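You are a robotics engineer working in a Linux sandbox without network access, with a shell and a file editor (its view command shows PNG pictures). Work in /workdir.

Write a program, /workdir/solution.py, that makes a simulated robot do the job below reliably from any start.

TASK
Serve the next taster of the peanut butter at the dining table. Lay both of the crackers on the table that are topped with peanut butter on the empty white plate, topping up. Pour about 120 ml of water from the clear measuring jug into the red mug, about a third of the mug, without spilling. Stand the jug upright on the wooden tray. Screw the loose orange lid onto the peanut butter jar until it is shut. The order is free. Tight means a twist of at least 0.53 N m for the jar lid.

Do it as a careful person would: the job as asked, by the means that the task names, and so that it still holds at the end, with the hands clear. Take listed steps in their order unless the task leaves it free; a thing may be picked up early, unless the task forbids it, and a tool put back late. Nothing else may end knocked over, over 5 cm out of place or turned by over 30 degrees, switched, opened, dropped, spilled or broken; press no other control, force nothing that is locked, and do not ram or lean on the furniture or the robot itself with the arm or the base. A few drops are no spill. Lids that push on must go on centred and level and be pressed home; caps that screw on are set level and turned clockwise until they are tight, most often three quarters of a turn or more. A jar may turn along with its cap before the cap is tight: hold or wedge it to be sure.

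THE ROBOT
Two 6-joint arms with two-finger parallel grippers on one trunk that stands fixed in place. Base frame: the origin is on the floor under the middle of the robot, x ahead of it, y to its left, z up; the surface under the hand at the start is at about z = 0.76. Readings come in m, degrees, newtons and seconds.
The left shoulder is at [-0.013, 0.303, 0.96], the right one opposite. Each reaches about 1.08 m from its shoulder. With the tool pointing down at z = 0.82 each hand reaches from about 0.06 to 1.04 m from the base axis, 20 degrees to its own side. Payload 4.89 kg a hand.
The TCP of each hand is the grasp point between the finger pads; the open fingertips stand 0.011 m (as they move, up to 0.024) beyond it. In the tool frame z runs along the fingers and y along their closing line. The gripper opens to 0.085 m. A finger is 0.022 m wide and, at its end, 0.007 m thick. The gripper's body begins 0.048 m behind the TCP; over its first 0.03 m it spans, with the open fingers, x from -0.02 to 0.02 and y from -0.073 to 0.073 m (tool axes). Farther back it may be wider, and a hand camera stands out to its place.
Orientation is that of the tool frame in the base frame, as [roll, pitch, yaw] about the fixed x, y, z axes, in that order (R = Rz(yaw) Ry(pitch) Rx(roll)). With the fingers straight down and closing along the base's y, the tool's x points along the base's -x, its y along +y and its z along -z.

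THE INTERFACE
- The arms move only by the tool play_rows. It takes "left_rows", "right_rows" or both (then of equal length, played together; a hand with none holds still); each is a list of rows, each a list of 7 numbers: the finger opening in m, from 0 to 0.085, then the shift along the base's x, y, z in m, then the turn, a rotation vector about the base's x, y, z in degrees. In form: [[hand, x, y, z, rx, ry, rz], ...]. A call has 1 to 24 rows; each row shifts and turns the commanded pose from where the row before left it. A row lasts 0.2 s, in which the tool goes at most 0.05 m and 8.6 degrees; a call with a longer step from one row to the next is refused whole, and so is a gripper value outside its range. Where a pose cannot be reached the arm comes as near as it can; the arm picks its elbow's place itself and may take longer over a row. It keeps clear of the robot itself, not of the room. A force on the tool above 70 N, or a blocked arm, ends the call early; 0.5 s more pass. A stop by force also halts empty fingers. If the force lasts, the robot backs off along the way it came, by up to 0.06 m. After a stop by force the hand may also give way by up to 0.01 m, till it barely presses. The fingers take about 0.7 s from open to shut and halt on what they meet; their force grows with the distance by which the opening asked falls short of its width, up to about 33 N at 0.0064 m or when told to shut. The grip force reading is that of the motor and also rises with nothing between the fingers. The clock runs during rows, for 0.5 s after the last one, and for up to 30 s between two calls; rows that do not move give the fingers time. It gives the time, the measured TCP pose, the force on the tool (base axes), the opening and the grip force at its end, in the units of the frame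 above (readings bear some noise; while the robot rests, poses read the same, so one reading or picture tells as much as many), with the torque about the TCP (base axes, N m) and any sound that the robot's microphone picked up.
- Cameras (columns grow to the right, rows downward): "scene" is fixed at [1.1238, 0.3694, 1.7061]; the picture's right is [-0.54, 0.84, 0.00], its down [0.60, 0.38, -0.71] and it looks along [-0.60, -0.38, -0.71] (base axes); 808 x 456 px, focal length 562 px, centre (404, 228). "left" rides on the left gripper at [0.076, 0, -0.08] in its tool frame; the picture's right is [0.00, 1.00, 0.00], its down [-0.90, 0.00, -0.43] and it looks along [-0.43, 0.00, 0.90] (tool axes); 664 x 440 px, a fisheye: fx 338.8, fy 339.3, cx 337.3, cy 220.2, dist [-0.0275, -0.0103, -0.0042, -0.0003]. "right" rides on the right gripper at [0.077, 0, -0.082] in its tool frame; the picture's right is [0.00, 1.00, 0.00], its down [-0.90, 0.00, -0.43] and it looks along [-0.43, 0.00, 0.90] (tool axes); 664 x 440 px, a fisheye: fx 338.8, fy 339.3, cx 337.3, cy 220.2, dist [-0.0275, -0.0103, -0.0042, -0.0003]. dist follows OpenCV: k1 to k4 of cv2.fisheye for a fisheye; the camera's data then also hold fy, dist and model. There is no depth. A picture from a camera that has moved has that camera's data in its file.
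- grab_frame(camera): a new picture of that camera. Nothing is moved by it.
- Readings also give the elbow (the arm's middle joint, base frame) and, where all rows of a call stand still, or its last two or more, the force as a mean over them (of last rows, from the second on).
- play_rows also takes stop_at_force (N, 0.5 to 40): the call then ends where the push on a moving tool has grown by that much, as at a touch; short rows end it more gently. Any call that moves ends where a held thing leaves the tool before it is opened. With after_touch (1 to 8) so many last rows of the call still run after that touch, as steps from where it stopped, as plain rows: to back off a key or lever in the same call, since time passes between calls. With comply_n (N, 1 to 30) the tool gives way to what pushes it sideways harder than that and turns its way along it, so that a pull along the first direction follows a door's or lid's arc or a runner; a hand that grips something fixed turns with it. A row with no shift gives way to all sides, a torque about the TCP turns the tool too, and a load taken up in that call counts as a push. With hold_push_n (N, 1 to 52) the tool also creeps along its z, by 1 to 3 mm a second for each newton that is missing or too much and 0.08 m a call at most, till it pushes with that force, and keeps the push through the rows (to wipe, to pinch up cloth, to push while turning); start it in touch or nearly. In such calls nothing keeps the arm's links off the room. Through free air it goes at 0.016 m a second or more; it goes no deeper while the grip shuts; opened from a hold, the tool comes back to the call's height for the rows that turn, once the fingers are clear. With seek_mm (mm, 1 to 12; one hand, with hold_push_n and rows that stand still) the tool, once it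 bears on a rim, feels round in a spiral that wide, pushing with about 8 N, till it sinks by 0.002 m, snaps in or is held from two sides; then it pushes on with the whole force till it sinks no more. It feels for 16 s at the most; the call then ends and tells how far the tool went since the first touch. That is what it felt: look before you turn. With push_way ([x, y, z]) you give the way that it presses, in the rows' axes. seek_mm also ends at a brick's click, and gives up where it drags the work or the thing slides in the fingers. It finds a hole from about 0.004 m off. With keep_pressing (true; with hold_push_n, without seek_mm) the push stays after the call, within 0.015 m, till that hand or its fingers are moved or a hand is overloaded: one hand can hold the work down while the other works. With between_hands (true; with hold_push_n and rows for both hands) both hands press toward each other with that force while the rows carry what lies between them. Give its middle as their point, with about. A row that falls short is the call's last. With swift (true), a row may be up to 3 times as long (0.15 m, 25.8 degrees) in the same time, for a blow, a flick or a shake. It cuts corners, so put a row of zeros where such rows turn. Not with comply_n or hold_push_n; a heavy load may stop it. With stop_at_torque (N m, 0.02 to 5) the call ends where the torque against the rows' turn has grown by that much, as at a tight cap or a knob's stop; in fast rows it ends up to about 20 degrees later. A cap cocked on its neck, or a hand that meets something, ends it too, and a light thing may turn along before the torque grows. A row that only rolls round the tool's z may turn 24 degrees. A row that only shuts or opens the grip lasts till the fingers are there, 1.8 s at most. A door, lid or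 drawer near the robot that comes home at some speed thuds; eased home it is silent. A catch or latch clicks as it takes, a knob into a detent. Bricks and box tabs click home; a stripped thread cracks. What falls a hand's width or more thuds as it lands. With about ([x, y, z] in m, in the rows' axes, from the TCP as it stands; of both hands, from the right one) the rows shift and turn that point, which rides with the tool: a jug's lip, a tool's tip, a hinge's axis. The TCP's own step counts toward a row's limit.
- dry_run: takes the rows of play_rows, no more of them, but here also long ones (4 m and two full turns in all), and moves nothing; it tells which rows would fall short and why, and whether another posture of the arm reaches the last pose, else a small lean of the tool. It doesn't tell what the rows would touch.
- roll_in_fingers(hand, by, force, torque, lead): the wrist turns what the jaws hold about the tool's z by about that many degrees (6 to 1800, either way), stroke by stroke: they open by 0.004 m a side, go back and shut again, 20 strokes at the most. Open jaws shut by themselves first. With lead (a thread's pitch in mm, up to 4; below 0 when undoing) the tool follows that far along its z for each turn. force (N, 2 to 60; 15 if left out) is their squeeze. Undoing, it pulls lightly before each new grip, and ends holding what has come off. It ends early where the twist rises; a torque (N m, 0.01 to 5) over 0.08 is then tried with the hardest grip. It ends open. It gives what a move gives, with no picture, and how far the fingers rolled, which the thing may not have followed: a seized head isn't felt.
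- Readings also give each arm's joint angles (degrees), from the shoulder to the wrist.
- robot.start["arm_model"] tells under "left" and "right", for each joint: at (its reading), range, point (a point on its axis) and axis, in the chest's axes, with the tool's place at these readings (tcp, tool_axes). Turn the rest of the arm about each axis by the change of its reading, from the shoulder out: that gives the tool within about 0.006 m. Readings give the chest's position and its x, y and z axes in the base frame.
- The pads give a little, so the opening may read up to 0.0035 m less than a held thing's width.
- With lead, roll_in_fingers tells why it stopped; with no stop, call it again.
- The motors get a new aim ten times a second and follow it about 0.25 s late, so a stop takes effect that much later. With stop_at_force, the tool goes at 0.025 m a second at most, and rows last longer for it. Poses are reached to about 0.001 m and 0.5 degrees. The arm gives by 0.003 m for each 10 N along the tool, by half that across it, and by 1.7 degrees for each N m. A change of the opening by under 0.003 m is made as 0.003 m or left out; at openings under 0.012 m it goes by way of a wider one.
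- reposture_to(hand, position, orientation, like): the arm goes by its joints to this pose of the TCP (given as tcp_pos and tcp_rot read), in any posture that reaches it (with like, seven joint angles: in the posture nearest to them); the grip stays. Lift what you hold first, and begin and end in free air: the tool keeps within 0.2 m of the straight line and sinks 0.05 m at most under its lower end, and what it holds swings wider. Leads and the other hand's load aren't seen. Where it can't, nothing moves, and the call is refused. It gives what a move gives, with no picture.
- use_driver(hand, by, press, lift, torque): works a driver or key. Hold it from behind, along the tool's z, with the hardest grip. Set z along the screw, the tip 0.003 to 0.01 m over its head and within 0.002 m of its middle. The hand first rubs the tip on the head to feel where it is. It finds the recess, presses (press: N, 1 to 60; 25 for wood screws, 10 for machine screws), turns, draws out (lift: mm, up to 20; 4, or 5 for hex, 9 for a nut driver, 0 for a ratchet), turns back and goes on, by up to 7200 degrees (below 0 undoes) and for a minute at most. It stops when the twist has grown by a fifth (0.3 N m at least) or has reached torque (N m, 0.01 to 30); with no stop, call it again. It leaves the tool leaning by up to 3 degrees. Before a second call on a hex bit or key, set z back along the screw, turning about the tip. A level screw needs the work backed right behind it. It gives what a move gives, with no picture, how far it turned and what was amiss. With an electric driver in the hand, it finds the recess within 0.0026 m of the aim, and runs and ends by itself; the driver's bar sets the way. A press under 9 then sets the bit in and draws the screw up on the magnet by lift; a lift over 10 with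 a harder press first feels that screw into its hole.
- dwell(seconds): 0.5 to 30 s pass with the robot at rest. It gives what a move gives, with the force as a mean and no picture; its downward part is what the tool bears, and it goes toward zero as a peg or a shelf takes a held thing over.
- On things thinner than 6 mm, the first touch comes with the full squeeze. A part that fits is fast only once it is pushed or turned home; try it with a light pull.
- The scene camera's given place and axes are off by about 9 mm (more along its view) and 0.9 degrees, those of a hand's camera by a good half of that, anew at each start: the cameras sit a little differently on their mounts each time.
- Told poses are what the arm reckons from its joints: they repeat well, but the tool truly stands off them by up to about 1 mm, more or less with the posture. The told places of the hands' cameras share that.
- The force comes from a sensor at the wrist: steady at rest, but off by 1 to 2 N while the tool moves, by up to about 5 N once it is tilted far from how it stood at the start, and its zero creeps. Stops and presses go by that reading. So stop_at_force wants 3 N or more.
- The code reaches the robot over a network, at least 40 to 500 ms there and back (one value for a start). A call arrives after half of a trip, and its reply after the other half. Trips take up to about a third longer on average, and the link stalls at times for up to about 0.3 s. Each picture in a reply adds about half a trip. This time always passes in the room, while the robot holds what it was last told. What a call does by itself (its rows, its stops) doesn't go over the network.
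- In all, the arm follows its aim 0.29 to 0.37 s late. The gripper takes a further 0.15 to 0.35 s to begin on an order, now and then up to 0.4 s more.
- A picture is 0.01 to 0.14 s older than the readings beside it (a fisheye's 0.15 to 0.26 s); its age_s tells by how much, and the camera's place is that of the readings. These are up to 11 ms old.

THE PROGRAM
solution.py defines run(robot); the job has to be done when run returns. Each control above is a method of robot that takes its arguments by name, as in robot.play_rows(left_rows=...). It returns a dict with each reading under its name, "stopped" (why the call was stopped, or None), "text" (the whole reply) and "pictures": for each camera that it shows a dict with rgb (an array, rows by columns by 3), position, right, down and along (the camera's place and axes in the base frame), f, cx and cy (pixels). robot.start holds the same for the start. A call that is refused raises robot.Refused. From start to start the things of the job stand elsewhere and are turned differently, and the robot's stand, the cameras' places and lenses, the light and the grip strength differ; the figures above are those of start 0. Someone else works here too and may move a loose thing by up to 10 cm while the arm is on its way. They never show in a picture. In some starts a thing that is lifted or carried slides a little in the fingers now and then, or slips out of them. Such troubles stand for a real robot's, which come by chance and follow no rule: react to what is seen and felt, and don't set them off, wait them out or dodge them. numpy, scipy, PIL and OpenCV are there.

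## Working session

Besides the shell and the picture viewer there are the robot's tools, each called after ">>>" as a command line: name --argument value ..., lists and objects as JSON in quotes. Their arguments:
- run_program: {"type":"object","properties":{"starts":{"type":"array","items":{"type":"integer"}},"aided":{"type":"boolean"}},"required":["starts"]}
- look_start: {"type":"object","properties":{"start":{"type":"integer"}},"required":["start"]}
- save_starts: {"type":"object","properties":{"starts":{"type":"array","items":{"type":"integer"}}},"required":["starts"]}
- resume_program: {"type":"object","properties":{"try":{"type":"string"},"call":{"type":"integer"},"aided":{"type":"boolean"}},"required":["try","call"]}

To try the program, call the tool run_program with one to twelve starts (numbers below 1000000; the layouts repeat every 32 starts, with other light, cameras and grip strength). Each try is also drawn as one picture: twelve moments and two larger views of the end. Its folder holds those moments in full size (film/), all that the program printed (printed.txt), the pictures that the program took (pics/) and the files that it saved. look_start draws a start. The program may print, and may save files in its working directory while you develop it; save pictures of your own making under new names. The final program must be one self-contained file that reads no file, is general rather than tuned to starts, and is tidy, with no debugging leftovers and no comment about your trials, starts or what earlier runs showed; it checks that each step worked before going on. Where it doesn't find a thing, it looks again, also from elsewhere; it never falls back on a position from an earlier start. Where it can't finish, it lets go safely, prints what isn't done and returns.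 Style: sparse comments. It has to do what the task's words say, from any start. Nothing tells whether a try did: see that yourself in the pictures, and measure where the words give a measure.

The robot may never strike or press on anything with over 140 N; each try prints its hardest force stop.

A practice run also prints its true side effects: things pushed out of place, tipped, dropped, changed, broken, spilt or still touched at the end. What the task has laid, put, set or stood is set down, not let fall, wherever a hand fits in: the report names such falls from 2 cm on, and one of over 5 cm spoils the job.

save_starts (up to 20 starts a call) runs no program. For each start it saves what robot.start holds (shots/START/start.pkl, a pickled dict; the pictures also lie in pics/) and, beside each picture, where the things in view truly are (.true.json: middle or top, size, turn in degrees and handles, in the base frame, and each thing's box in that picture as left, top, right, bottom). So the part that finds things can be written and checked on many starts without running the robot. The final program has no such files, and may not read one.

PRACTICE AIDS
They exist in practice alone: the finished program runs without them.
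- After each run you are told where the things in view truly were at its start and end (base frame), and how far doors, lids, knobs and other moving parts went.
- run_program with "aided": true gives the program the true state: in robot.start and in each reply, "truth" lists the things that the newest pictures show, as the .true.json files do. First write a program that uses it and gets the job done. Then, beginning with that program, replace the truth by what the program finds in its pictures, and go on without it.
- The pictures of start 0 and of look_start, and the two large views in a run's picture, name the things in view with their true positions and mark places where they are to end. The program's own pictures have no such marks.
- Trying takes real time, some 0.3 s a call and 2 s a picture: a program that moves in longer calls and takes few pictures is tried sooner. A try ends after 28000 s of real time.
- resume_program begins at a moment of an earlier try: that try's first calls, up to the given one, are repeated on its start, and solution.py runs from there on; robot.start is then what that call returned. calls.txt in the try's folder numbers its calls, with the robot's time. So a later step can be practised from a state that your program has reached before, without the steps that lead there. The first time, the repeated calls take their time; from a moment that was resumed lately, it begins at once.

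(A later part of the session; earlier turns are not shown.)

```bash
cd /workdir && ls && wc -l src/*.py && cat build.sh && cat src/10_core.py
```

```text
__pycache__
build.sh
dev
out
pics
runs
shots
solution.py
src
start0
  348 src/10_core.py
  143 src/20_view.py
  123 src/25_match.py
  351 src/30_find.py
  327 src/40_table.py
  543 src/50_job.py
 1835 total
#!/bin/bash
# build.sh dev|final [extra files]
cd /workdir; m=$1; shift
case $m in
 final) cat src/*.py > solution.py;;
 dev) cat src/*.py "$@" dev/rec.py > solution.py;;
 exp) cat src/[123]*.py "$@" dev/rec.py > solution.py;;
esac
python3 -m py_compile solution.py && wc -l solution.py
"""Serve the peanut butter taster: pour the water, lay the crackers, shut the jar.

Lengths are in metres and angles in degrees, in the robot's base frame.
"""
from functools import cached_property
from itertools import product
from typing import NamedTuple

import cv2
import numpy as np
from scipy import ndimage
from scipy.optimize import differential_evolution, least_squares, minimize
from scipy.spatial.transform import Rotation

TABLE = 0.76
UP = np.array([0.0, 0.0, 1.0])
OPEN = 0.085
WRIST = 0.055       # its radius


class Trouble(Exception):
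    """A step did not work."""


class OutOfReach(Trouble):
    """An arm has no way to do what it should."""


# ---------------------------------------------------------------- geometry

def turn(vector):
    return Rotation.from_rotvec(vector, degrees=True).as_matrix()


def turn_vector(R):
    return Rotation.from_matrix(R).as_rotvec(degrees=True)


def unit(v):
    return np.asarray(v, float) / np.linalg.norm(v)


def heading(azimuth, elevation=0.0):
    a, e = np.radians(azimuth), np.radians(elevation)
    return np.stack([np.cos(a) * np.cos(e), np.sin(a) * np.cos(e), np.sin(e) + 0 * a], -1)


def azimuth_of(v):
    return np.degrees(np.arctan2(v[1], v[0]))


def wrap(angle, period=360):
    return (angle + period / 2) % period - period / 2


def apart(a, b):
    return np.hypot(a[0] - b[0], a[1] - b[1])


def at_height(p, height):
    return np.array([p[0], p[1], TABLE + height])


def frame(z, x):
    z = unit(z)
    x = unit(x - z * np.dot(x, z))
    return np.column_stack([x, np.cross(z, x), z])


def downward(yaw, lean=0.0):
    """Fingers down, camera toward yaw, leant about the closing line."""
    return frame(-UP, heading(yaw)) @ turn([0, lean, 0])


def swing_and_yaw(R):
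    """Splits an orientation into a yaw and a swing from straight down, given in the yawed axes."""
    axis = np.cross(-UP, R[:, 2])
    sine = np.linalg.norm(axis)
    swing = axis / max(sine, 1e-9) * np.degrees(np.arctan2(sine, -R[2, 2]))
    yaw = azimuth_of(turn(-swing) @ R[:, 0])
    return swing @ turn(yaw * UP), yaw


class Pose(NamedTuple):
    position: np.ndarray
    rotation: np.ndarray

    def __matmul__(self, other):
        return Pose(self.position + self.rotation @ other.position, self.rotation @ other.rotation)

    @property
    def inverse(self):
        return Pose(-self.position @ self.rotation, self.rotation.T)

    @property
    def height(self):
        return self.position[2] - TABLE

    def raised(self, by):
        return Pose(self.position + by * UP, self.rotation)

    def backed(self, by):
        return Pose(self.position - by * self.rotation[:, 2], self.rotation)


def standing(place, yaw=0.0, height=0.0):
    return Pose(at_height(place, height), turn(yaw * UP))


def overhead(place, height, yaw):
    return Pose(at_height(place, height), downward(yaw))


class Line:
    """A straight way between two poses; calling it with 0..1 gives a pose."""

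    def __init__(self, start, goal, far_round=False):
        self.start, self.shift = start[0], goal[0] - start[0]
        self.swing, self.yaw = swing_and_yaw(start[1])
        swing, yaw = swing_and_yaw(goal[1])
        self.tip, self.spin = swing - self.swing, wrap(yaw - self.yaw)
        if far_round:
            self.spin -= np.copysign(360, self.spin)

    def __call__(self, s):
        return Pose(self.start + s * self.shift,
                    turn((self.yaw + s * self.spin) * UP) @ turn(self.swing + s * self.tip) @ downward(0))

    def steps(self, shift, angle):
        return max(np.linalg.norm(self.shift) / shift,
                   (np.linalg.norm(self.tip) + abs(self.spin)) / angle, 0.01)


def clearance(balls, posts):
    """Least gap between balls (x, y, z, radius) and upright posts (x, y, radius, top)."""
    b, p = np.asarray(balls)[:, None], np.asarray(posts)[None]
    side = np.linalg.norm(b[..., :2] - p[..., :2], axis=-1) - p[..., 2]
    above = b[..., 2] - p[..., 3]
    gap = np.where((side > 0) & (above > 0), np.hypot(side, above), np.maximum(side, above))
    return (gap - b[..., 3]).min()


def separation(balls, others):
    """Least gap between the balls of two arms, with the extra room that the robot keeps round its wrists."""
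    a, b = (np.where(abs(part[:, 3] - WRIST) < 0.007, part[:, 3] + 0.018, part[:, 3]) for part in (balls, others))
    return (np.linalg.norm(balls[:, None, :3] - others[:, :3], axis=-1) - a[:, None] - b).min()


# ---------------------------------------------------------------- arms

class Chain:
    """Kinematics of one arm."""
    JOINTS = [0, 1, 3, 4, 5, 6]

    def __init__(self, model, chest):
        self.rest, self.limits, self.points, self.axes = (
            np.array(model[key], float)[self.JOINTS] for key in ("at", "range", "point", "axis"))
        self.points += chest
        self.axes /= np.linalg.norm(self.axes, axis=1, keepdims=True)
        self.tcp = np.array(model["tcp"]) + chest
        self.tool = Rotation.from_matrix(np.array(model["tool_axes"]).T).as_matrix()

    def forward(self, q):
        R, t, points, axes = np.eye(3), np.zeros(3), [], []
        for point, axis, step in zip(self.points, self.axes, turn(self.axes * (q - self.rest)[:, None])):
            points.append(R @ point + t)
            axes.append(R @ axis)
            t, R = t + R @ (point - step @ point), R @ step
        return R @ self.tcp + t, R @ self.tool, np.array(points), np.array(axes)

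    def inverse(self, pose, q):
        for _ in range(25):
            p, R, points, axes = self.forward(q)
            error = np.r_[pose[0] - p, 0.3 * np.radians(turn_vector(pose[1] @ R.T))]
            if np.linalg.norm(error) < 3e-4:
                return q
            J = np.vstack([np.cross(axes, p - points).T, 0.3 * axes.T])
            step = np.degrees(np.linalg.solve(J.T @ J + 1e-5 * np.eye(6), J.T @ error))
            q = q + step * min(1, 20 / np.abs(step).max())
        return None

    def margin(self, q):
        """Degrees to the nearest joint stop or to the stretched or folded elbow."""
        fold = 148 if q[3] > 230 else min(141 + 0.28 * max(q[3] - 90, 0), 158)
        return min((q - self.limits[:, 0]).min(), (self.limits[:, 1] - q).min(), q[2] - 10, fold - q[2])

    def trace(self, poses, q):
        """The joint angles at each of these close poses, or None if one is out of reach."""
        angles = []
        for pose in poses:
            before, q = q, self.inverse(pose, q)
            if (q is None or self.margin(q) < 1.5 or np.abs(q - before).max() > 45
                    or apart(pose[0], self.points[0]) < 0.25):
                return None
            angles.append(q)
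        return angles

    def route(self, q, goal):
        """The straight way from joint angles q to a pose and the angles along it, or None."""
        start = self.forward(q)[:2]
        for far_round in (False, True):
            line = Line(start, goal, far_round)
            count = int(np.ceil(line.steps(0.04, 13)))
            angles = self.trace([line((i + 1) / count) for i in range(count)], q)
            if angles:
                return line, angles
        return None

    def balls(self, q, opening, load=()):
        """The forearm, wrist, camera and fingers as balls, with those of a load in the tool's frame."""
        p, R, points, _ = self.forward(q)
        y = opening / 2
        half = [(0.006, y + 0.003, 0.009, 0.006), (-0.006, y + 0.003, 0.009, 0.006),
                (0, y + 0.006, -0.012, 0.012), (0, y + 0.014, -0.036, 0.018), (0, 0.053, -0.065, 0.023)]
        hand = np.array(half + [(a, -b, c, r) for a, b, c, r in half] + [
            (0, 0, -0.08, 0.032), (0, 0, -0.125, 0.045), (0, 0, -0.18, 0.045), (0, 0, -0.242, WRIST),
            (0.078, 0, -0.092, 0.03), *load])
        hand[:, :3] = p + hand[:, :3] @ R.T
        forearm = [np.r_[points[3] + s * (points[2] - points[3]), WRIST] for s in (0, 0.25, 0.5)]
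        return np.vstack([hand, forearm, np.r_[points[4], 0.06]])

    def upper_balls(self, q):
        """The base, upper arm and elbow."""
        _, _, (base, shoulder, elbow, wrist, *_), _ = self.forward(q)
        middles = [at_height(base, 0.1), at_height(base, 0.2), *np.linspace(shoulder, elbow, 5), (3 * elbow + wrist) / 4]
        return np.array([(*middle, 0.085) for middle in middles])


class Hand:
    """One arm with its gripper and camera. Both hands share the latest readings."""

    def __init__(self, robot, side, readings):
        self.robot, self.side, self.readings = robot, side, readings
        self.chain = Chain(robot.start["arm_model"][side], np.array(robot.start["chest position"]))
        self.opening = OPEN
        self.mount = np.zeros(6)
        self.load = None    # the thing that is carried
        self.grasp = None   # the tool's pose in that thing's frame

    def read(self, name):
        return np.array(self.readings[f"{self.side}_{name}"], float)

    @property
    def pose(self):
        return Pose(self.read("tcp_pos"), Rotation.from_euler("xyz", self.read("tcp_rot"), degrees=True).as_matrix())

    @property
    def yaw(self):
        return swing_and_yaw(self.pose.rotation)[1]

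    @property
    def joints(self):
        return self.read("joint angles")[Chain.JOINTS]

    @property
    def width(self):
        return float(self.read("grip_width"))

    @property
    def burden(self):
        return self.load.balls(self.grasp) if self.load else ()

    @property
    def balls(self):
        """What the other arm has to keep out of."""
        return np.vstack([self.chain.balls(self.joints, self.opening, self.burden), self.chain.upper_balls(self.joints)])

    def plan(self, poses, q=None):
        """The joint angles all along the straight ways through these poses, or None."""
        angles = [self.joints if q is None else q]
        for pose in poses:
            route = self.chain.route(angles[-1], pose)
            if route is None:
                return None
            angles += route[1]
        return angles[1:]

    def note(self, reply):
        self.readings.update(reply)
        if self.load:
            self.load.stand(self.pose @ self.grasp.inverse)

    def play(self, rows, **options):
        """Returns whether the touch or twist that was asked for stopped the rows."""
        rows = [[float(v) for v in row] for row in rows]
        reply = self.robot.play_rows(**{f"{self.side}_rows": rows}, **options)
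        self.note(reply)
        self.opening = rows[-1][0]
        why = reply["stopped"]
        if self.load and ((why and "left the tool" in why) or self.width < self.load.squeeze + 0.001):
            lost, self.load = self.load, None
            raise Trouble(f"the {lost.name} slipped out of the {self.side} hand")
        if why and "asked" not in why and "seek_mm" not in options:
            raise Trouble(why)
        if not why and any("out of reach" in key for key in reply):
            raise Trouble(f"the {self.side} arm fell short")
        return bool(why)

    def sweep(self, way, steps, still=1, **options):
        """Follows way(0..1) in about so many rows, easing in and out."""
        calls = int(np.ceil(steps / 19))
        p, R = self.pose
        for call in range(calls):
            count = int(np.ceil(steps / calls)) + 2
            speed = np.minimum(np.minimum(np.arange(1, count + 1), np.arange(count, 0, -1)), 3)
            rows = []
            for s in (call + np.cumsum(speed) / speed.sum()) / calls:
                p1, R1 = way(s)
                rows.append([self.opening, *(p1 - p), *turn_vector(R1 @ R.T)])
                p, R = p1, R1
            if call == calls - 1:
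                rows += [[self.opening] + [0] * 6] * still
            if self.play(rows, **options):
                return True
        return False

    def move(self, goal, pace=1.0, still=1, **options):
        route = self.chain.route(self.joints, goal)
        if route is None:
            raise OutOfReach(f"the {self.side} arm cannot reach {np.round(goal.position, 2)}")
        line = Line(self.pose, goal, far_round=abs(route[0].spin - Line(self.pose, goal).spin) > 180)
        return self.sweep(line, line.steps(0.045 * pace, 8 * pace), still, **options)

    def approach(self, goal):
        """The last stretch to a grasp, on which nothing may be touched."""
        if self.move(goal, pace=0.2, stop_at_force=8):
            raise Trouble(f"the {self.side} fingers met something")

    def feel(self, depth, force, way=-UP):
        """Creeps on until something is touched; returns whether it was."""
        count = int(np.clip(np.ceil(depth / 0.003), 1, 24))
        return self.play([[self.opening, *(way * depth / count), 0, 0, 0]] * count, stop_at_force=force)

    def grip(self, opening):
        self.play([[opening] + [0] * 6] * 3)
        return self.width

    def release(self, opening=OPEN):
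        self.load = None
        self.grip(opening)

    def wait(self, seconds=0.5):
        self.note(self.robot.dwell(seconds=seconds))

    def look(self, steady=False):
        if not steady:
            self.wait()
        return View(self.robot.grab_frame(camera=self.side)["pictures"][self.side], self.mount)
```

```bash
cd /workdir && cat src/20_view.py src/25_match.py
```

```text
# ---------------------------------------------------------------- cameras

class View:
    """A picture from a hand's fisheye, with the correction of its mount."""

    def __init__(self, picture, mount):
        self.rgb = picture["rgb"]
        self.focal = np.array([picture["f"], picture["fy"]])
        self.centre = np.array([picture["cx"], picture["cy"]])
        self.dist = picture["dist"]
        axes = np.column_stack([picture[key] for key in ("right", "down", "along")])
        self.told = np.array(picture["position"], float), Rotation.from_matrix(axes).as_matrix()
        self.remount(mount)

    def remount(self, mount):
        self.position = self.told[0] + self.told[1] @ mount[:3]
        self.rotation = self.told[1] @ turn(mount[3:])

    @cached_property
    def log(self):
        return np.log(cv2.GaussianBlur(self.rgb.astype(np.float32), (0, 0), 0.6) + 6)

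    @cached_property
    def tint(self):
        """Log brightness, red over green and green over blue, all against the white cloth."""
        sample = self.log[self.valid > 0][::7]
        grey = sample.mean(1)
        log = self.log - np.median(sample[grey >= np.percentile(grey, 70)], 0)
        return np.dstack([log.mean(2), log[..., 0] - log[..., 1], log[..., 1] - log[..., 2]])

    @cached_property
    def edges(self):
        """The structure tensor, in units of the picture's grain."""
        du, dv = (cv2.Sobel(self.log, -1, *order) for order in ((1, 0), (0, 1)))
        tensor = cv2.GaussianBlur(np.dstack([(du * du).mean(2), (du * dv).mean(2), (dv * dv).mean(2)]), (0, 0), 0.8)
        return tensor / (2.25 * np.median((tensor[..., 0] + tensor[..., 2])[self.valid > 0]))

    @cached_property
    def valid(self):
        """The pixels that show neither the fingers nor the black corners."""
        v, u = np.indices(self.rgb.shape[:2])
        valid = (np.hypot(u - self.centre[0], v - self.centre[1]) < 335).astype(np.uint8)
        finger = np.array([[85, 255], [150, 255], [250, 335], [320, 440], [0, 440], [0, 385], [85, 385]])
        for side in (-1, 1):
            cv2.fillPoly(valid, [(finger * [side, 1] + [self.centre[0], 0]).astype(np.int32)], 0)
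        return valid

    def bend(self, t):
        return t * np.polyval([*self.dist[::-1], 1], t * t)

    def project(self, points):
        local = (points - self.position) @ self.rotation
        off = np.hypot(local[..., 0], local[..., 1]) + 1e-9
        angle = np.minimum(np.arctan2(off, local[..., 2]), 1.35)
        return local[..., :2] * (self.bend(angle) / off)[..., None] * self.focal + self.centre

    def sample(self, points, image=None):
        """The log colours (or the image's values) at points, and which of them are in sight."""
        uv = self.project(points).astype(np.float32)
        grid = uv if uv.ndim == 3 else uv.reshape(-1, uv.shape[-2], 2)
        values = cv2.remap(self.log if image is None else image, grid, None, cv2.INTER_LINEAR,
                           borderMode=cv2.BORDER_REPLICATE)
        seen = cv2.remap(self.valid, grid, None, cv2.INTER_NEAREST) > 0
        return values.reshape(uv.shape[:-1] + values.shape[2:]), seen.reshape(uv.shape[:-1])


class Grid:
    """A level raster over a box (x0, x1, y0, y1); rows run along x."""

    def __init__(self, box, cell):
        self.corner, self.cell = np.array([box[0], box[2]]), cell
        self.x, self.y = np.meshgrid(np.arange(box[0], box[1], cell), np.arange(box[2], box[3], cell),
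                                     indexing="ij")

    def points(self, height):
        return np.stack([self.x, self.y, np.full_like(self.x, TABLE + height)], -1)

    def place(self, index):
        return self.corner + np.asarray(index) * self.cell


def cloth_matches(views, grid, reach):
    """Camera rays toward the same bits of the cloth's print, for each pair of views."""
    half, maps, matches = 16, [], []
    for view in views:
        colour, seen = view.sample(grid.points(0))
        grey = colour.mean(2)
        pale = (grey > np.percentile(grey[seen], 80) - 0.6) & (np.ptp(colour, axis=2) < 0.45)
        usable = (cv2.blur(pale.astype(np.float32), (61, 61)) > 0.55) & ndimage.binary_erosion(seen, iterations=half + 6)
        maps.append((cv2.GaussianBlur(grey, (0, 0), 1) - cv2.GaussianBlur(grey, (0, 0), 6), usable))

    def apex(a, b, c):
        return 0.5 * (a - c) / (a - 2 * b + c - 1e-9)

    def ray(view, index):
        return (at_height(grid.place(index), 0) - view.position) @ view.rotation

    wide = half + reach
    for i, (first, first_usable) in enumerate(maps):
        for j, (second, second_usable) in enumerate(maps[:i]):
            mask = np.zeros(first.shape, np.uint8)
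            mask[wide:-wide, wide:-wide] = (first_usable & second_usable)[wide:-wide, wide:-wide]
            corners = cv2.goodFeaturesToTrack(np.clip(first, -0.15, 0.15), 120, 0.01, 14, mask=mask, blockSize=13)
            for c, r in [] if corners is None else corners.reshape(-1, 2).astype(int):
                score = cv2.matchTemplate(second[r - wide:r + wide + 1, c - wide:c + wide + 1],
                                          first[r - half:r + half + 1, c - half:c + half + 1], cv2.TM_CCOEFF_NORMED)
                y, x = np.unravel_index(score.argmax(), score.shape)
                if score[y, x] > 0.85 and min(x, y) > 0 and max(x, y) < 2 * reach:
                    there = (r + y - reach + apex(*score[y - 1:y + 2, x]), c + x - reach + apex(*score[y, x - 1:x + 2]))
                    matches.append((i, j, ray(views[i], (r, c)), ray(views[j], there)))
    return matches


def calibrate(views, box):
    """The mount correction (shift, turn) with which all views agree about the cloth."""
    grid, scale = Grid(box, 0.001), np.array([1e-3] * 3 + [1] * 3)
    places, axes = (np.array([view.told[k] for view in views]) for k in (0, 1))
    mount = np.zeros(6)

    def hits(x, which, rays):
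        eye = places[which] + axes[which] @ (x[:3] * 1e-3)
        way = np.einsum("nij,nj->ni", axes[which], rays @ turn(x[3:]).T)
        return eye[:, :2] + way[:, :2] * (TABLE - eye[:, 2:]) / way[:, 2:]

    for reach, widths in ((26, (8, 4, 2, 1, 0.5)), (4, (0.5, 0.4, 0.4))):
        matches = cloth_matches(views, grid, reach)
        if len(matches) < 20:
            raise Trouble("too little of the cloth was seen to check the camera")
        i, j, first, second = (np.array(part) for part in zip(*matches))

        def misses(x):
            return 1e3 * (hits(x, i, first) - hits(x, j, second))

        x = mount / scale
        for width in widths:
            weight = 1 / np.hypot(width, np.linalg.norm(misses(x), axis=1, keepdims=True))
            x = least_squares(lambda x: np.r_[(misses(x) * weight).ravel(), x / [8, 8, 8, 1, 1, 1]], x).x
        mount = x * scale
        for view in views:
            view.remount(mount)
    return mount


# ---------------------------------------------------------------- matching

def quadratic(tensor, a, b):
    return (tensor[..., 0] * a[..., 0] * b[..., 0] + tensor[..., 2] * a[..., 1] * b[..., 1]
            + tensor[..., 1] * (a[..., 0] * b[..., 1] + a[..., 1] * b[..., 0]))


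def circle(radius, height, span=360):
    return radius * heading(np.arange(-span / 2, span / 2 + 1, 5)) + height * UP


def polygon(corners, height, closed=True):
    corners = np.array(corners + corners[:closed], float)
    steps = np.linspace(0, len(corners) - 1, 12 * (len(corners) - 1) + 1)
    return np.column_stack([np.interp(steps, range(len(corners)), c) for c in corners.T] + [0 * steps + height])


def rectangle(length, width, height):
    return polygon([(a * length / 2, b * width / 2) for a, b in ((1, 1), (-1, 1), (-1, -1), (1, -1))], height)


class Outline:
    """The edges of a thing in its own frame, given as level paths."""

    def __init__(self, *paths):
        self.points = np.vstack([(path[1:] + path[:-1]) / 2 for path in paths])
        tangents = np.vstack([np.diff(path, axis=0) for path in paths])
        self.tangents = tangents / np.linalg.norm(tangents, axis=1, keepdims=True)

    def match(self, views, position, rotation):
        """How well edges run along the outline, up to 1; poses may come stacked."""
        turned = np.swapaxes(rotation, -1, -2)
        points = self.points @ turned + np.asarray(position)[..., None, :]
        total, count = 0.0, 0.0
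        for view in views:
            tensor, seen = view.sample(points, view.edges)
            way = view.project(points + 1e-3 * self.tangents @ turned) - view.project(points)
            energy = tensor[..., 0] + tensor[..., 2]
            across = energy - 2 * quadratic(tensor, way, way) / ((way * way).sum(-1) + 1e-9)
            total, count = total + (seen * across / (energy + 1)).sum(-1), count + seen.sum(-1)
        return total / np.maximum(count, 0.6 * len(self.points))


def climb(score, start, steps):
    """The nearby maximum of score."""
    simplex = np.vstack([np.zeros(len(steps)), np.eye(len(steps))])
    best = minimize(lambda x: -score(start + x * steps), simplex[0], method="Nelder-Mead",
                    options=dict(initial_simplex=simplex, xatol=0.03, fatol=1e-3))
    return start + best.x * steps


def ramp(value, low, high):
    return np.clip((value - low) / (high - low), 0, 1)


def tan(tint):
    return ramp(tint[..., 2], 0.2, 0.4) * ramp(tint[..., 1], 0.1, 0.2) * ramp(tint[..., 1], 0.9, 0.7)


def red(tint):
    return ramp(tint[..., 1] - tint[..., 2], 0.3, 0.6)


def black(tint):
    return ramp(tint[..., 0], -1.0, -1.4) * ramp(tint[..., 1], 0.25, 0.15)


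class Overlay:
    """Several views laid over each other on a level grid, at any height."""

    def __init__(self, views, box, cell=0.002):
        self.views, self.grid, self.fields = views, Grid(box, cell), {}

    def mean(self, height, layer, measure):
        points, total, count = self.grid.points(height), 0.0, 0.25
        for view in self.views:
            values, seen = view.sample(points, getattr(view, layer))
            offset = view.position - points
            seen &= offset[..., 2] > 0.7 * np.hypot(offset[..., 0], offset[..., 1])
            total, count = total + seen * measure(values, view), count + seen
        return total / count

    def field(self, height):
        """The direction of the edges as a doubled angle."""
        def direction(tensor, view):
            a, b = np.gradient(view.project(self.grid.points(height)).astype(np.float32), axis=(0, 1))
            xx, xy, yy = quadratic(tensor, a, a), quadratic(tensor, a, b), quadratic(tensor, b, b)
            return (xx - yy + 2j * xy) / (xx + yy + (a * a + b * b).sum(-1) / 2 + 1e-9)

        if height not in self.fields:
            self.fields[height] = self.mean(height, "edges", direction)
        return self.fields[height]

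    def spread(self, image, kernel):
        return cv2.filter2D(image.astype(np.float32), -1, kernel.astype(np.float32), borderType=cv2.BORDER_CONSTANT)

    def edges(self, path, yaw=0.0):
        """For each place, how well edges follow this path laid around it."""
        outline = Outline(path @ turn(yaw * UP).T)
        cells = np.rint(outline.points[:, :2] / self.grid.cell).astype(int)
        reach = np.abs(cells).max()
        kernel = np.zeros((2 * reach + 1,) * 2, complex)
        np.add.at(kernel, tuple((cells + reach).T), -(outline.tangents @ [1, 1j, 0]) ** 2 / len(cells))
        field = self.field(path[0, 2])
        return self.spread(field.real, kernel.real) + self.spread(field.imag, kernel.imag)

    def share(self, colour, height, outer, inner=0.0):
        """For each place, how much of the disc or ring around it has this colour."""
        reach = int(outer / self.grid.cell)
        radius = np.hypot(*np.indices((2 * reach + 1,) * 2) - reach) * self.grid.cell
        kernel = (inner <= radius) & (radius <= outer)
        return self.spread(self.mean(height, "tint", lambda tint, _: colour(tint)), kernel / kernel.sum())

    def peaks(self, score, count, gap):
        score, found = score.copy(), []
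        for _ in range(count):
            index = np.unravel_index(score.argmax(), score.shape)
            place = at_height(self.grid.place(index), 0)
            found.append((float(score[index]), place))
            score[np.hypot(self.grid.x - place[0], self.grid.y - place[1]) < gap] = -9
        return found
```

```bash
cd /workdir && cat src/30_find.py
```

```text
# ---------------------------------------------------------------- things

def around(place, reach):
    return place[0] - reach, place[0] + reach, place[1] - reach, place[1] + reach


class Thing:
    """Something on the table; its position is the middle of its foot.

    Each kind has a radius and a top, the zone in which it is sought, a rating of places that is
    believed from `sure` on, and an outline. Those that are carried also have grasps, the openings
    with which they are taken and held, their span between the fingers, the way back to a hover,
    a lift at which they travel, and a slack by which they may come to hang lower.
    """
    period = 0          # the turn after which it looks the same, 0 if round
    cell = 0.002
    opening, squeeze, touch, weight = OPEN, 0.0, 4.5, 0.0
    pace, lift, slack = 0.6, 0.03, 0.01

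    def __init__(self, position, rating=0.0):
        self.position, self.yaw, self.rating = position, 0.0, rating
        self.ground = Pose(np.zeros(3), np.eye(3))      # the rise and tilt of what it rests on

    @property
    def pose(self):
        return Pose(self.position + self.ground.position, self.ground.rotation @ turn(self.yaw * UP))

    @property
    def on_cloth(self):
        return self.ground.position[2] < 0.002

    @property
    def posts(self):
        return [(*self.position[:2], self.radius, self.pose.position[2] + self.top)]

    @property
    def hull(self):
        return circle(self.radius - 0.004, 0.004)[:-1:6]

    def balls(self, grasp):
        """Its hull in the frame of the tool that holds it."""
        return [(*point, 0.004) for point in (self.hull - grasp.position) @ grasp.rotation]

    @staticmethod
    def hanging(grasp, pried=0.0):
        """The grasp once it is lifted and has pried the fingers apart by so much."""
        return grasp

    def enter(self, hand, tool):
        """Brings the open fingers round it."""
        hand.approach(tool)

    def leave(self, hand, tool):
        hand.release(self.opening)
        hand.move(hand.pose.backed(self.hover), pace=0.4, still=0)

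    @classmethod
    def find(cls, views, box, count=1, away_from=(), doubt=1.0):
        """The most likely things of this kind whose middles lie in the box."""
        pad = cls.radius + 0.035
        overlay = Overlay(views, np.add(box, [-pad, pad, -pad, pad]), cls.cell)
        rating, x, y = cls.rate(overlay), overlay.grid.x, overlay.grid.y
        rating[(x < box[0]) | (x > box[1]) | (y < box[2]) | (y > box[3])] = 0
        for place in away_from:
            rating[np.hypot(x - place[0], y - place[1]) < cls.radius] = 0
        return [cls(place, value).fit(views) for value, place in overlay.peaks(rating, count, cls.radius)
                if value > doubt * cls.sure]

    def stand(self, pose):
        """Takes it to stand under this pose, where it has yet to be seen."""
        self.__init__(at_height(pose.position, 0))
        self.yaw = azimuth_of(pose.rotation[:, 0])

    def stands_in(self, views, reach, height=0.0):
        """Whether the views show it upright within so much of its place."""
        def match(x):
            return self.outline.match(views, *standing(x, x[2], height))

        starts = [np.r_[self.position[:2] + reach * np.array([a, b]), self.yaw]
                  for a in np.linspace(-1, 1, 9) for b in np.linspace(-1, 1, 9)]
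        x = climb(match, max(starts, key=match), np.array([0.002, 0.002, 2.0]))
        return match(x) > self.sure and apart(x, self.position) < reach

    def fit(self, views):
        x = np.r_[self.position[:2], 0]
        if self.period:
            yaws = np.arange(0, self.period, 2.0)
            x[2] = yaws[self.outline.match(views, self.position, turn(yaws[:, None] * UP)).argmax()]
        x = climb(lambda x: self.outline.match(views, *standing(x, x[2])), x, np.array([0.002, 0.002, 2.0]))
        self.position, self.yaw = at_height(x, 0), x[2] if self.period else 0.0
        return self


class Cracker(Thing):
    name, radius, top, period, cell = "cracker", 0.038, 0.016, 90, 0.0015
    zone, sure = (0.35, 0.9, -0.68, 0.0), 0.22
    squeeze, span, touch = 0.0508, 0.053, 3
    hover, lift, slack = 0.1, 0.008, 0.006
    edge = rectangle(0.053, 0.053, 0.003)
    outline = Outline(edge)

    @classmethod
    def rate(cls, overlay):
        square = np.max([overlay.edges(cls.edge, yaw) for yaw in range(0, 90, 6)], 0)
        topping = overlay.share(tan, 0.01, 0.015) - overlay.share(tan, 0.004, 0.036, 0.026)
        return square * ramp(topping, 0, 0.6)

    @staticmethod
    def grasps():
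        """The lowest corners of the shut fingertips just reach the table."""
        for yaw in range(0, 360, 90):
            for lean in (0, -10, 10, -20, 20):
                R = downward(yaw, lean)
                tip = R @ [0, 0, 0.0206]
                yield Pose(-tip + 0.011 * abs(R[2, 0]) * UP + 0.006 * np.sign(R[2, 0].round(3)) * heading(yaw), R)

    @property
    def tilt(self):
        return np.linalg.norm(turn_vector(self.ground.rotation))

    @property
    def opening(self):
        """On the plate's slope the fingers have to stay close to it."""
        return 0.06 if self.tilt > 6 else 0.072

    def study(self, views):
        """Finds how it lies, level or leaning on something; returns whether it was made out."""
        def pose(x):
            lean = turn(np.stack([x[3], x[4], 0 * x[3]], -1))
            return self.position + x[:3].T, lean @ turn(np.multiply.outer(x[5], UP))

        def match(x):
            return self.outline.match(views, *pose(x))

        bounds = [(-0.02, 0.02), (-0.02, 0.02), (0, 0.025), (-33, 33), (-33, 33), (-10, 100)]
        x = differential_evolution(lambda x: -match(x), bounds, popsize=40, maxiter=120, polish=False,
                                   seed=0, vectorized=True, updating="deferred").x
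        x = climb(match, x, np.array([0.001] * 3 + [2] * 3))
        self.position, self.yaw, self.rating = at_height(self.position + x[:3], 0), x[5], match(x)
        self.ground = Pose(x[2] * UP, turn([x[3], x[4], 0]))
        return self.rating > self.sure

    def enter(self, hand, tool):
        """The open fingertips feel for the ground; as they shut they reach farther."""
        normal, reach = self.pose.rotation[:, 2], 0.27 * (self.opening - self.span)
        hand.approach(Pose(tool.position + 0.008 * normal, tool.rotation))
        hand.feel(0.011 + reach, 3, -normal)
        rise = (hand.pose.position - tool.position) @ normal + reach
        hand.move(Pose(tool.position + rise * normal, tool.rotation))

    def leave(self, hand, tool):
        hand.release(0.064)
        hand.move(hand.pose.backed(self.hover), pace=0.4, still=0)


class Lid(Thing):
    name, radius, top = "lid", 0.0365, 0.018
    zone, sure = (0.3, 0.92, -0.55, 0.1), 0.4
    span, hover = 0.072, 0.1
    outline = Outline(circle(0.035, 0.018), circle(0.035, 0.003))
    held = Outline(circle(0.0361, 0.0178), circle(0.0361, 0.0003, 110))    # seen from its x axis

    @staticmethod
    def rate(overlay):
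        return overlay.edges(circle(0.0355, 0.018)) * ramp(overlay.share(tan, 0.018, 0.036, 0.031), 0.1, 0.45)

    def fit(self, views):
        super().fit(views)
        face = np.vstack([circle(r, self.top) for r in (0.008, 0.015, 0.022)]) + self.position
        tints = np.vstack([tint[seen] for tint, seen in (view.sample(face, view.tint) for view in views)])
        self.top_up = np.median(tints[:, 2]) > 0.55
        return self

    @staticmethod
    def grasps():
        return (Pose(0.0195 * UP, downward(yaw)) for yaw in range(0, 360, 30))


class Jar(Thing):
    name, radius, top = "jar", 0.0365, 0.1
    zone, sure = (0.3, 0.98, -0.65, 0.05), 0.35
    span, hover, slack, weight = 0.0705, 0.1, 0.025, 3.5
    outline = Outline(circle(0.0317, 0.095), circle(0.0313, 0.084), circle(0.0348, 0.073))
    level = 0.061       # the height at which it is taken

    @staticmethod
    def rate(overlay):
        rings = (overlay.edges(circle(0.0317, 0.095)) + overlay.edges(circle(0.0348, 0.073))) / 2
        return rings * ramp(overlay.share(tan, 0.08, 0.022) - overlay.share(tan, 0.08, 0.07, 0.05), 0.1, 0.5)

    def grasps(self):
        return (Pose(self.level * UP, downward(yaw, lean)) for yaw in range(0, 360, 30) for lean in (0, -15, 15))


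class ShutJar(Jar):
    level = 0.078
    outline = Outline(circle(0.036, 0.099))

    @staticmethod
    def rate(overlay):
        return overlay.edges(circle(0.036, 0.099)) * ramp(overlay.share(tan, 0.099, 0.03), 0.3, 0.6)


class Plate(Thing):
    name, radius, top = "plate", 0.1, 0.02
    zone, sure = (0.45, 0.87, -0.3, 0.2), 0.17
    floor = 0.006
    outline = Outline(circle(0.0995, 0.018))

    @staticmethod
    def rate(overlay):
        return overlay.edges(circle(0.0995, 0.018)) * ramp(overlay.share(tan, 0.015, 0.08), 0.4, 0.2)


class Tray(Thing):
    name, radius, top, period, cell = "tray", 0.2, 0.062, 180, 0.004
    zone, sure = (0.2, 0.62, 0.15, 0.62), 0.25
    floor = 0.0085
    edge = rectangle(0.335, 0.24, 0.045)
    outline = Outline(*(polygon([(-0.16, y), (0.16, y)], 0.042, closed=False) for y in (-0.124, -0.115, 0.115, 0.124)),
                      *(polygon([(x, -0.1), (x, 0.1)], 0.057, closed=False) for x in (-0.169, -0.16, 0.16, 0.169)))

    @property
    def posts(self):
        discs = [(x, 0, 0.135) for x in (-0.045, 0.045)] + [(x, y, 0.058) for x in (-0.13, 0.13) for y in (-0.085, 0.085)]
        return [(*(self.position + self.pose.rotation @ [x, y, 0])[:2], radius, TABLE + self.top) for x, y, radius in discs]

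    @classmethod
    def rate(cls, overlay):
        sides = np.max([overlay.edges(cls.edge, yaw) for yaw in range(0, 180, 3)], 0)
        return sides * ramp(overlay.share(tan, 0.01, 0.1), 0.05, 0.3)


class Cruet(Thing):
    """The cruet stand marks the row of tall things at the table's end."""
    name, radius = "cruet stand", 0.082
    zone, sure = (0.45, 0.95, -0.85, -0.45), 0.2
    outline = Outline(circle(0.08, 0.01))
    row = [(0, 0, 0.082, 0.14), (0, 0, 0.045, 0.235), (-0.04, -0.11, 0.06, 0.27), (-0.24, -0.05, 0.115, 0.17),
           (-0.24, -0.02, 0.06, 0.235), (-0.255, -0.16, 0.14, 0.415), (0.215, -0.06, 0.145, 0.37),
           (0.056, 0.964, 0.075, 0.1)]

    @property
    def posts(self):
        return np.add(self.row, [*self.position[:2], 0, TABLE]).tolist()

    @staticmethod
    def rate(overlay):
        dark = overlay.share(black, 0.01, 0.078, 0.06) - overlay.share(black, 0.01, 0.11, 0.09)
        return overlay.edges(circle(0.08, 0.01)) * ramp(dark, 0, 0.2)


class Vessel(Thing):
    """Its bore widens by `taper` from `base` at the table; the water shows as a step in `contrast`."""

    @classmethod
    def bore(cls, height):
        return cls.base + cls.taper * height

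    def water(self, views):
        """The millilitres in it, from the water line on its wall."""
        levels, ways = np.arange(0.012, self.top - 0.015, 0.00025), heading(np.arange(0, 360, 3.0))
        line = self.position + levels[:, None, None] * UP + self.bore(levels)[:, None, None] * ways
        total = count = 0
        for view in views:
            at_mouth = line + (view.position - line) * (TABLE + self.top - line[..., 2:]) / (view.position - line)[..., 2:]
            (outer, seen), (inner, _) = (view.sample(line + side * 0.001 * ways, view.tint) for side in (1, -1))
            seen &= np.linalg.norm((at_mouth - self.position)[..., :2], axis=-1) < self.bore(self.top) - 0.002
            total, count = total + (seen * np.tanh((outer - inner) @ self.contrast)).sum(1), count + seen.sum(1)
        step = ndimage.gaussian_filter1d(total / np.maximum(count, 25 * len(views) ** 0.6), 2)
        self.level, self.step = levels[step.argmax()], step.max()
        if step.max() < self.clear:
            return None
        return 1e6 * np.pi * (self.bore((self.level + self.floor) / 2) - 0.0003) ** 2 * (self.level - self.floor)


class Mug(Vessel):
    name, radius, top = "red mug", 0.075, 0.095
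    zone, sure = (0.18, 0.65, -0.2, 0.35), 0.25
    base, taper, floor, contrast, clear = 0.032, 0.045, 0.006, np.array([0, 6, 6]), 0.2
    outline = Outline(circle(0.0375, 0.0935))

    @staticmethod
    def rate(overlay):
        colour = ramp(overlay.share(red, 0.07, 0.06, 0.036), 0.01, 0.05) * ramp(overlay.share(tan, 0.08, 0.022), 0.5, 0.3)
        return overlay.edges(circle(0.0375, 0.0935)) * colour


class Jug(Vessel):
    """Its x axis points to the spout."""
    name, radius, top, period = "jug", 0.06, 0.145, 360
    zone, sure = (0.2, 0.62, -0.5, 0.1), 0.28
    opening, span, hover, pace, slack = 0.032, 0.01, 0.06, 0.4, 0.022
    base, taper, floor, contrast, clear = 0.0479, 0.068, 0.0035, np.array([4, 4, 0]), 0.15
    lip = np.array([0.0715, 0, 0.145])
    hull = np.vstack([circle(0.048, 0.004)[:-1:6], circle(0.056, 0.141)[:-1:6], [lip],
                      [(-0.099, y, z) for y in (-0.008, 0.008) for z in (0.03, 0.08)]])
    spout = 0.012 * np.exp(-(np.arange(-180, 181, 5) / 17) ** 2)
    outline = Outline(circle(0.0585 + spout[:, None], 0.146),
                      *(polygon([(-0.064, y), (-0.087, y)], 0.135, closed=False) for y in (-0.0112, 0.0112)))

    @classmethod
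    def rate(cls, overlay):
        water = np.max([overlay.edges(circle(cls.bore(h), h)) for h in np.arange(0.028, 0.11, 0.007)], 0)
        return np.sqrt(np.maximum(water, 0) * np.maximum(overlay.edges(circle(0.0585, 0.146)), 0))

    @property
    def posts(self):
        return super().posts + [(*(self.position - 0.088 * heading(self.yaw))[:2], 0.018, TABLE + 0.138)]

    @staticmethod
    def grasps():
        """From either side, with one finger through the handle."""
        return (Pose(np.array([-0.0965, 0, 0.106]), frame(heading(side, -20), UP)).backed(-0.001) for side in (-90, 90))

    @staticmethod
    def pinches():
        """From above, with one finger inside the wall and the other behind the handle."""
        return (Pose(np.array([-0.079, 0, 0.116]), frame(heading(0, -86.5), heading(yaw))) for yaw in (90, -90))

    @staticmethod
    def hanging(grasp, pried=0.0):
        """Its weight tips it forward, the more so if the handle levers the fingers apart."""
        return Pose(grasp.position, turn([0, -2.5 - 2200 * max(pried - 0.0004, 0), 0]) @ grasp.rotation)

    def enter(self, hand, tool):
        """The fingers half shut on the way in, so that their knuckles pass the wall."""
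        hand.approach(tool.backed(0.013))
        hand.grip(0.018)
        hand.approach(tool.backed(-0.006))

    def leave(self, hand, tool):
        """If it hung low, the finger has to come down from under the handle's bow first."""
        hand.release(0.02)
        hand.approach(Pose(at_height(hand.pose.position, tool.height - 0.002), hand.pose.rotation))
        hand.approach(hand.pose.backed(self.hover))

    @classmethod
    def keeps(cls, tilt):
        """The millilitres that stay in at a tilt."""
        x, z, t = np.arange(-0.06, 0.06, 5e-4)[:, None], np.arange(cls.floor, cls.top, 5e-4), np.radians(tilt)
        slices = 0.5 * np.sqrt(np.maximum(cls.bore(z) ** 2 - x ** 2, 0))
        head = 0.0055   # the water stands this high over the lip when the flow dies down
        return slices[(z - cls.lip[2]) * np.cos(t) - (x - cls.lip[0]) * np.sin(t) < head].sum()

    @classmethod
    def tilt_for(cls, millilitres):
        tilts = np.arange(88.0, 5, -1)
        return np.interp(millilitres, [cls.keeps(tilt) for tilt in tilts], tilts)
```

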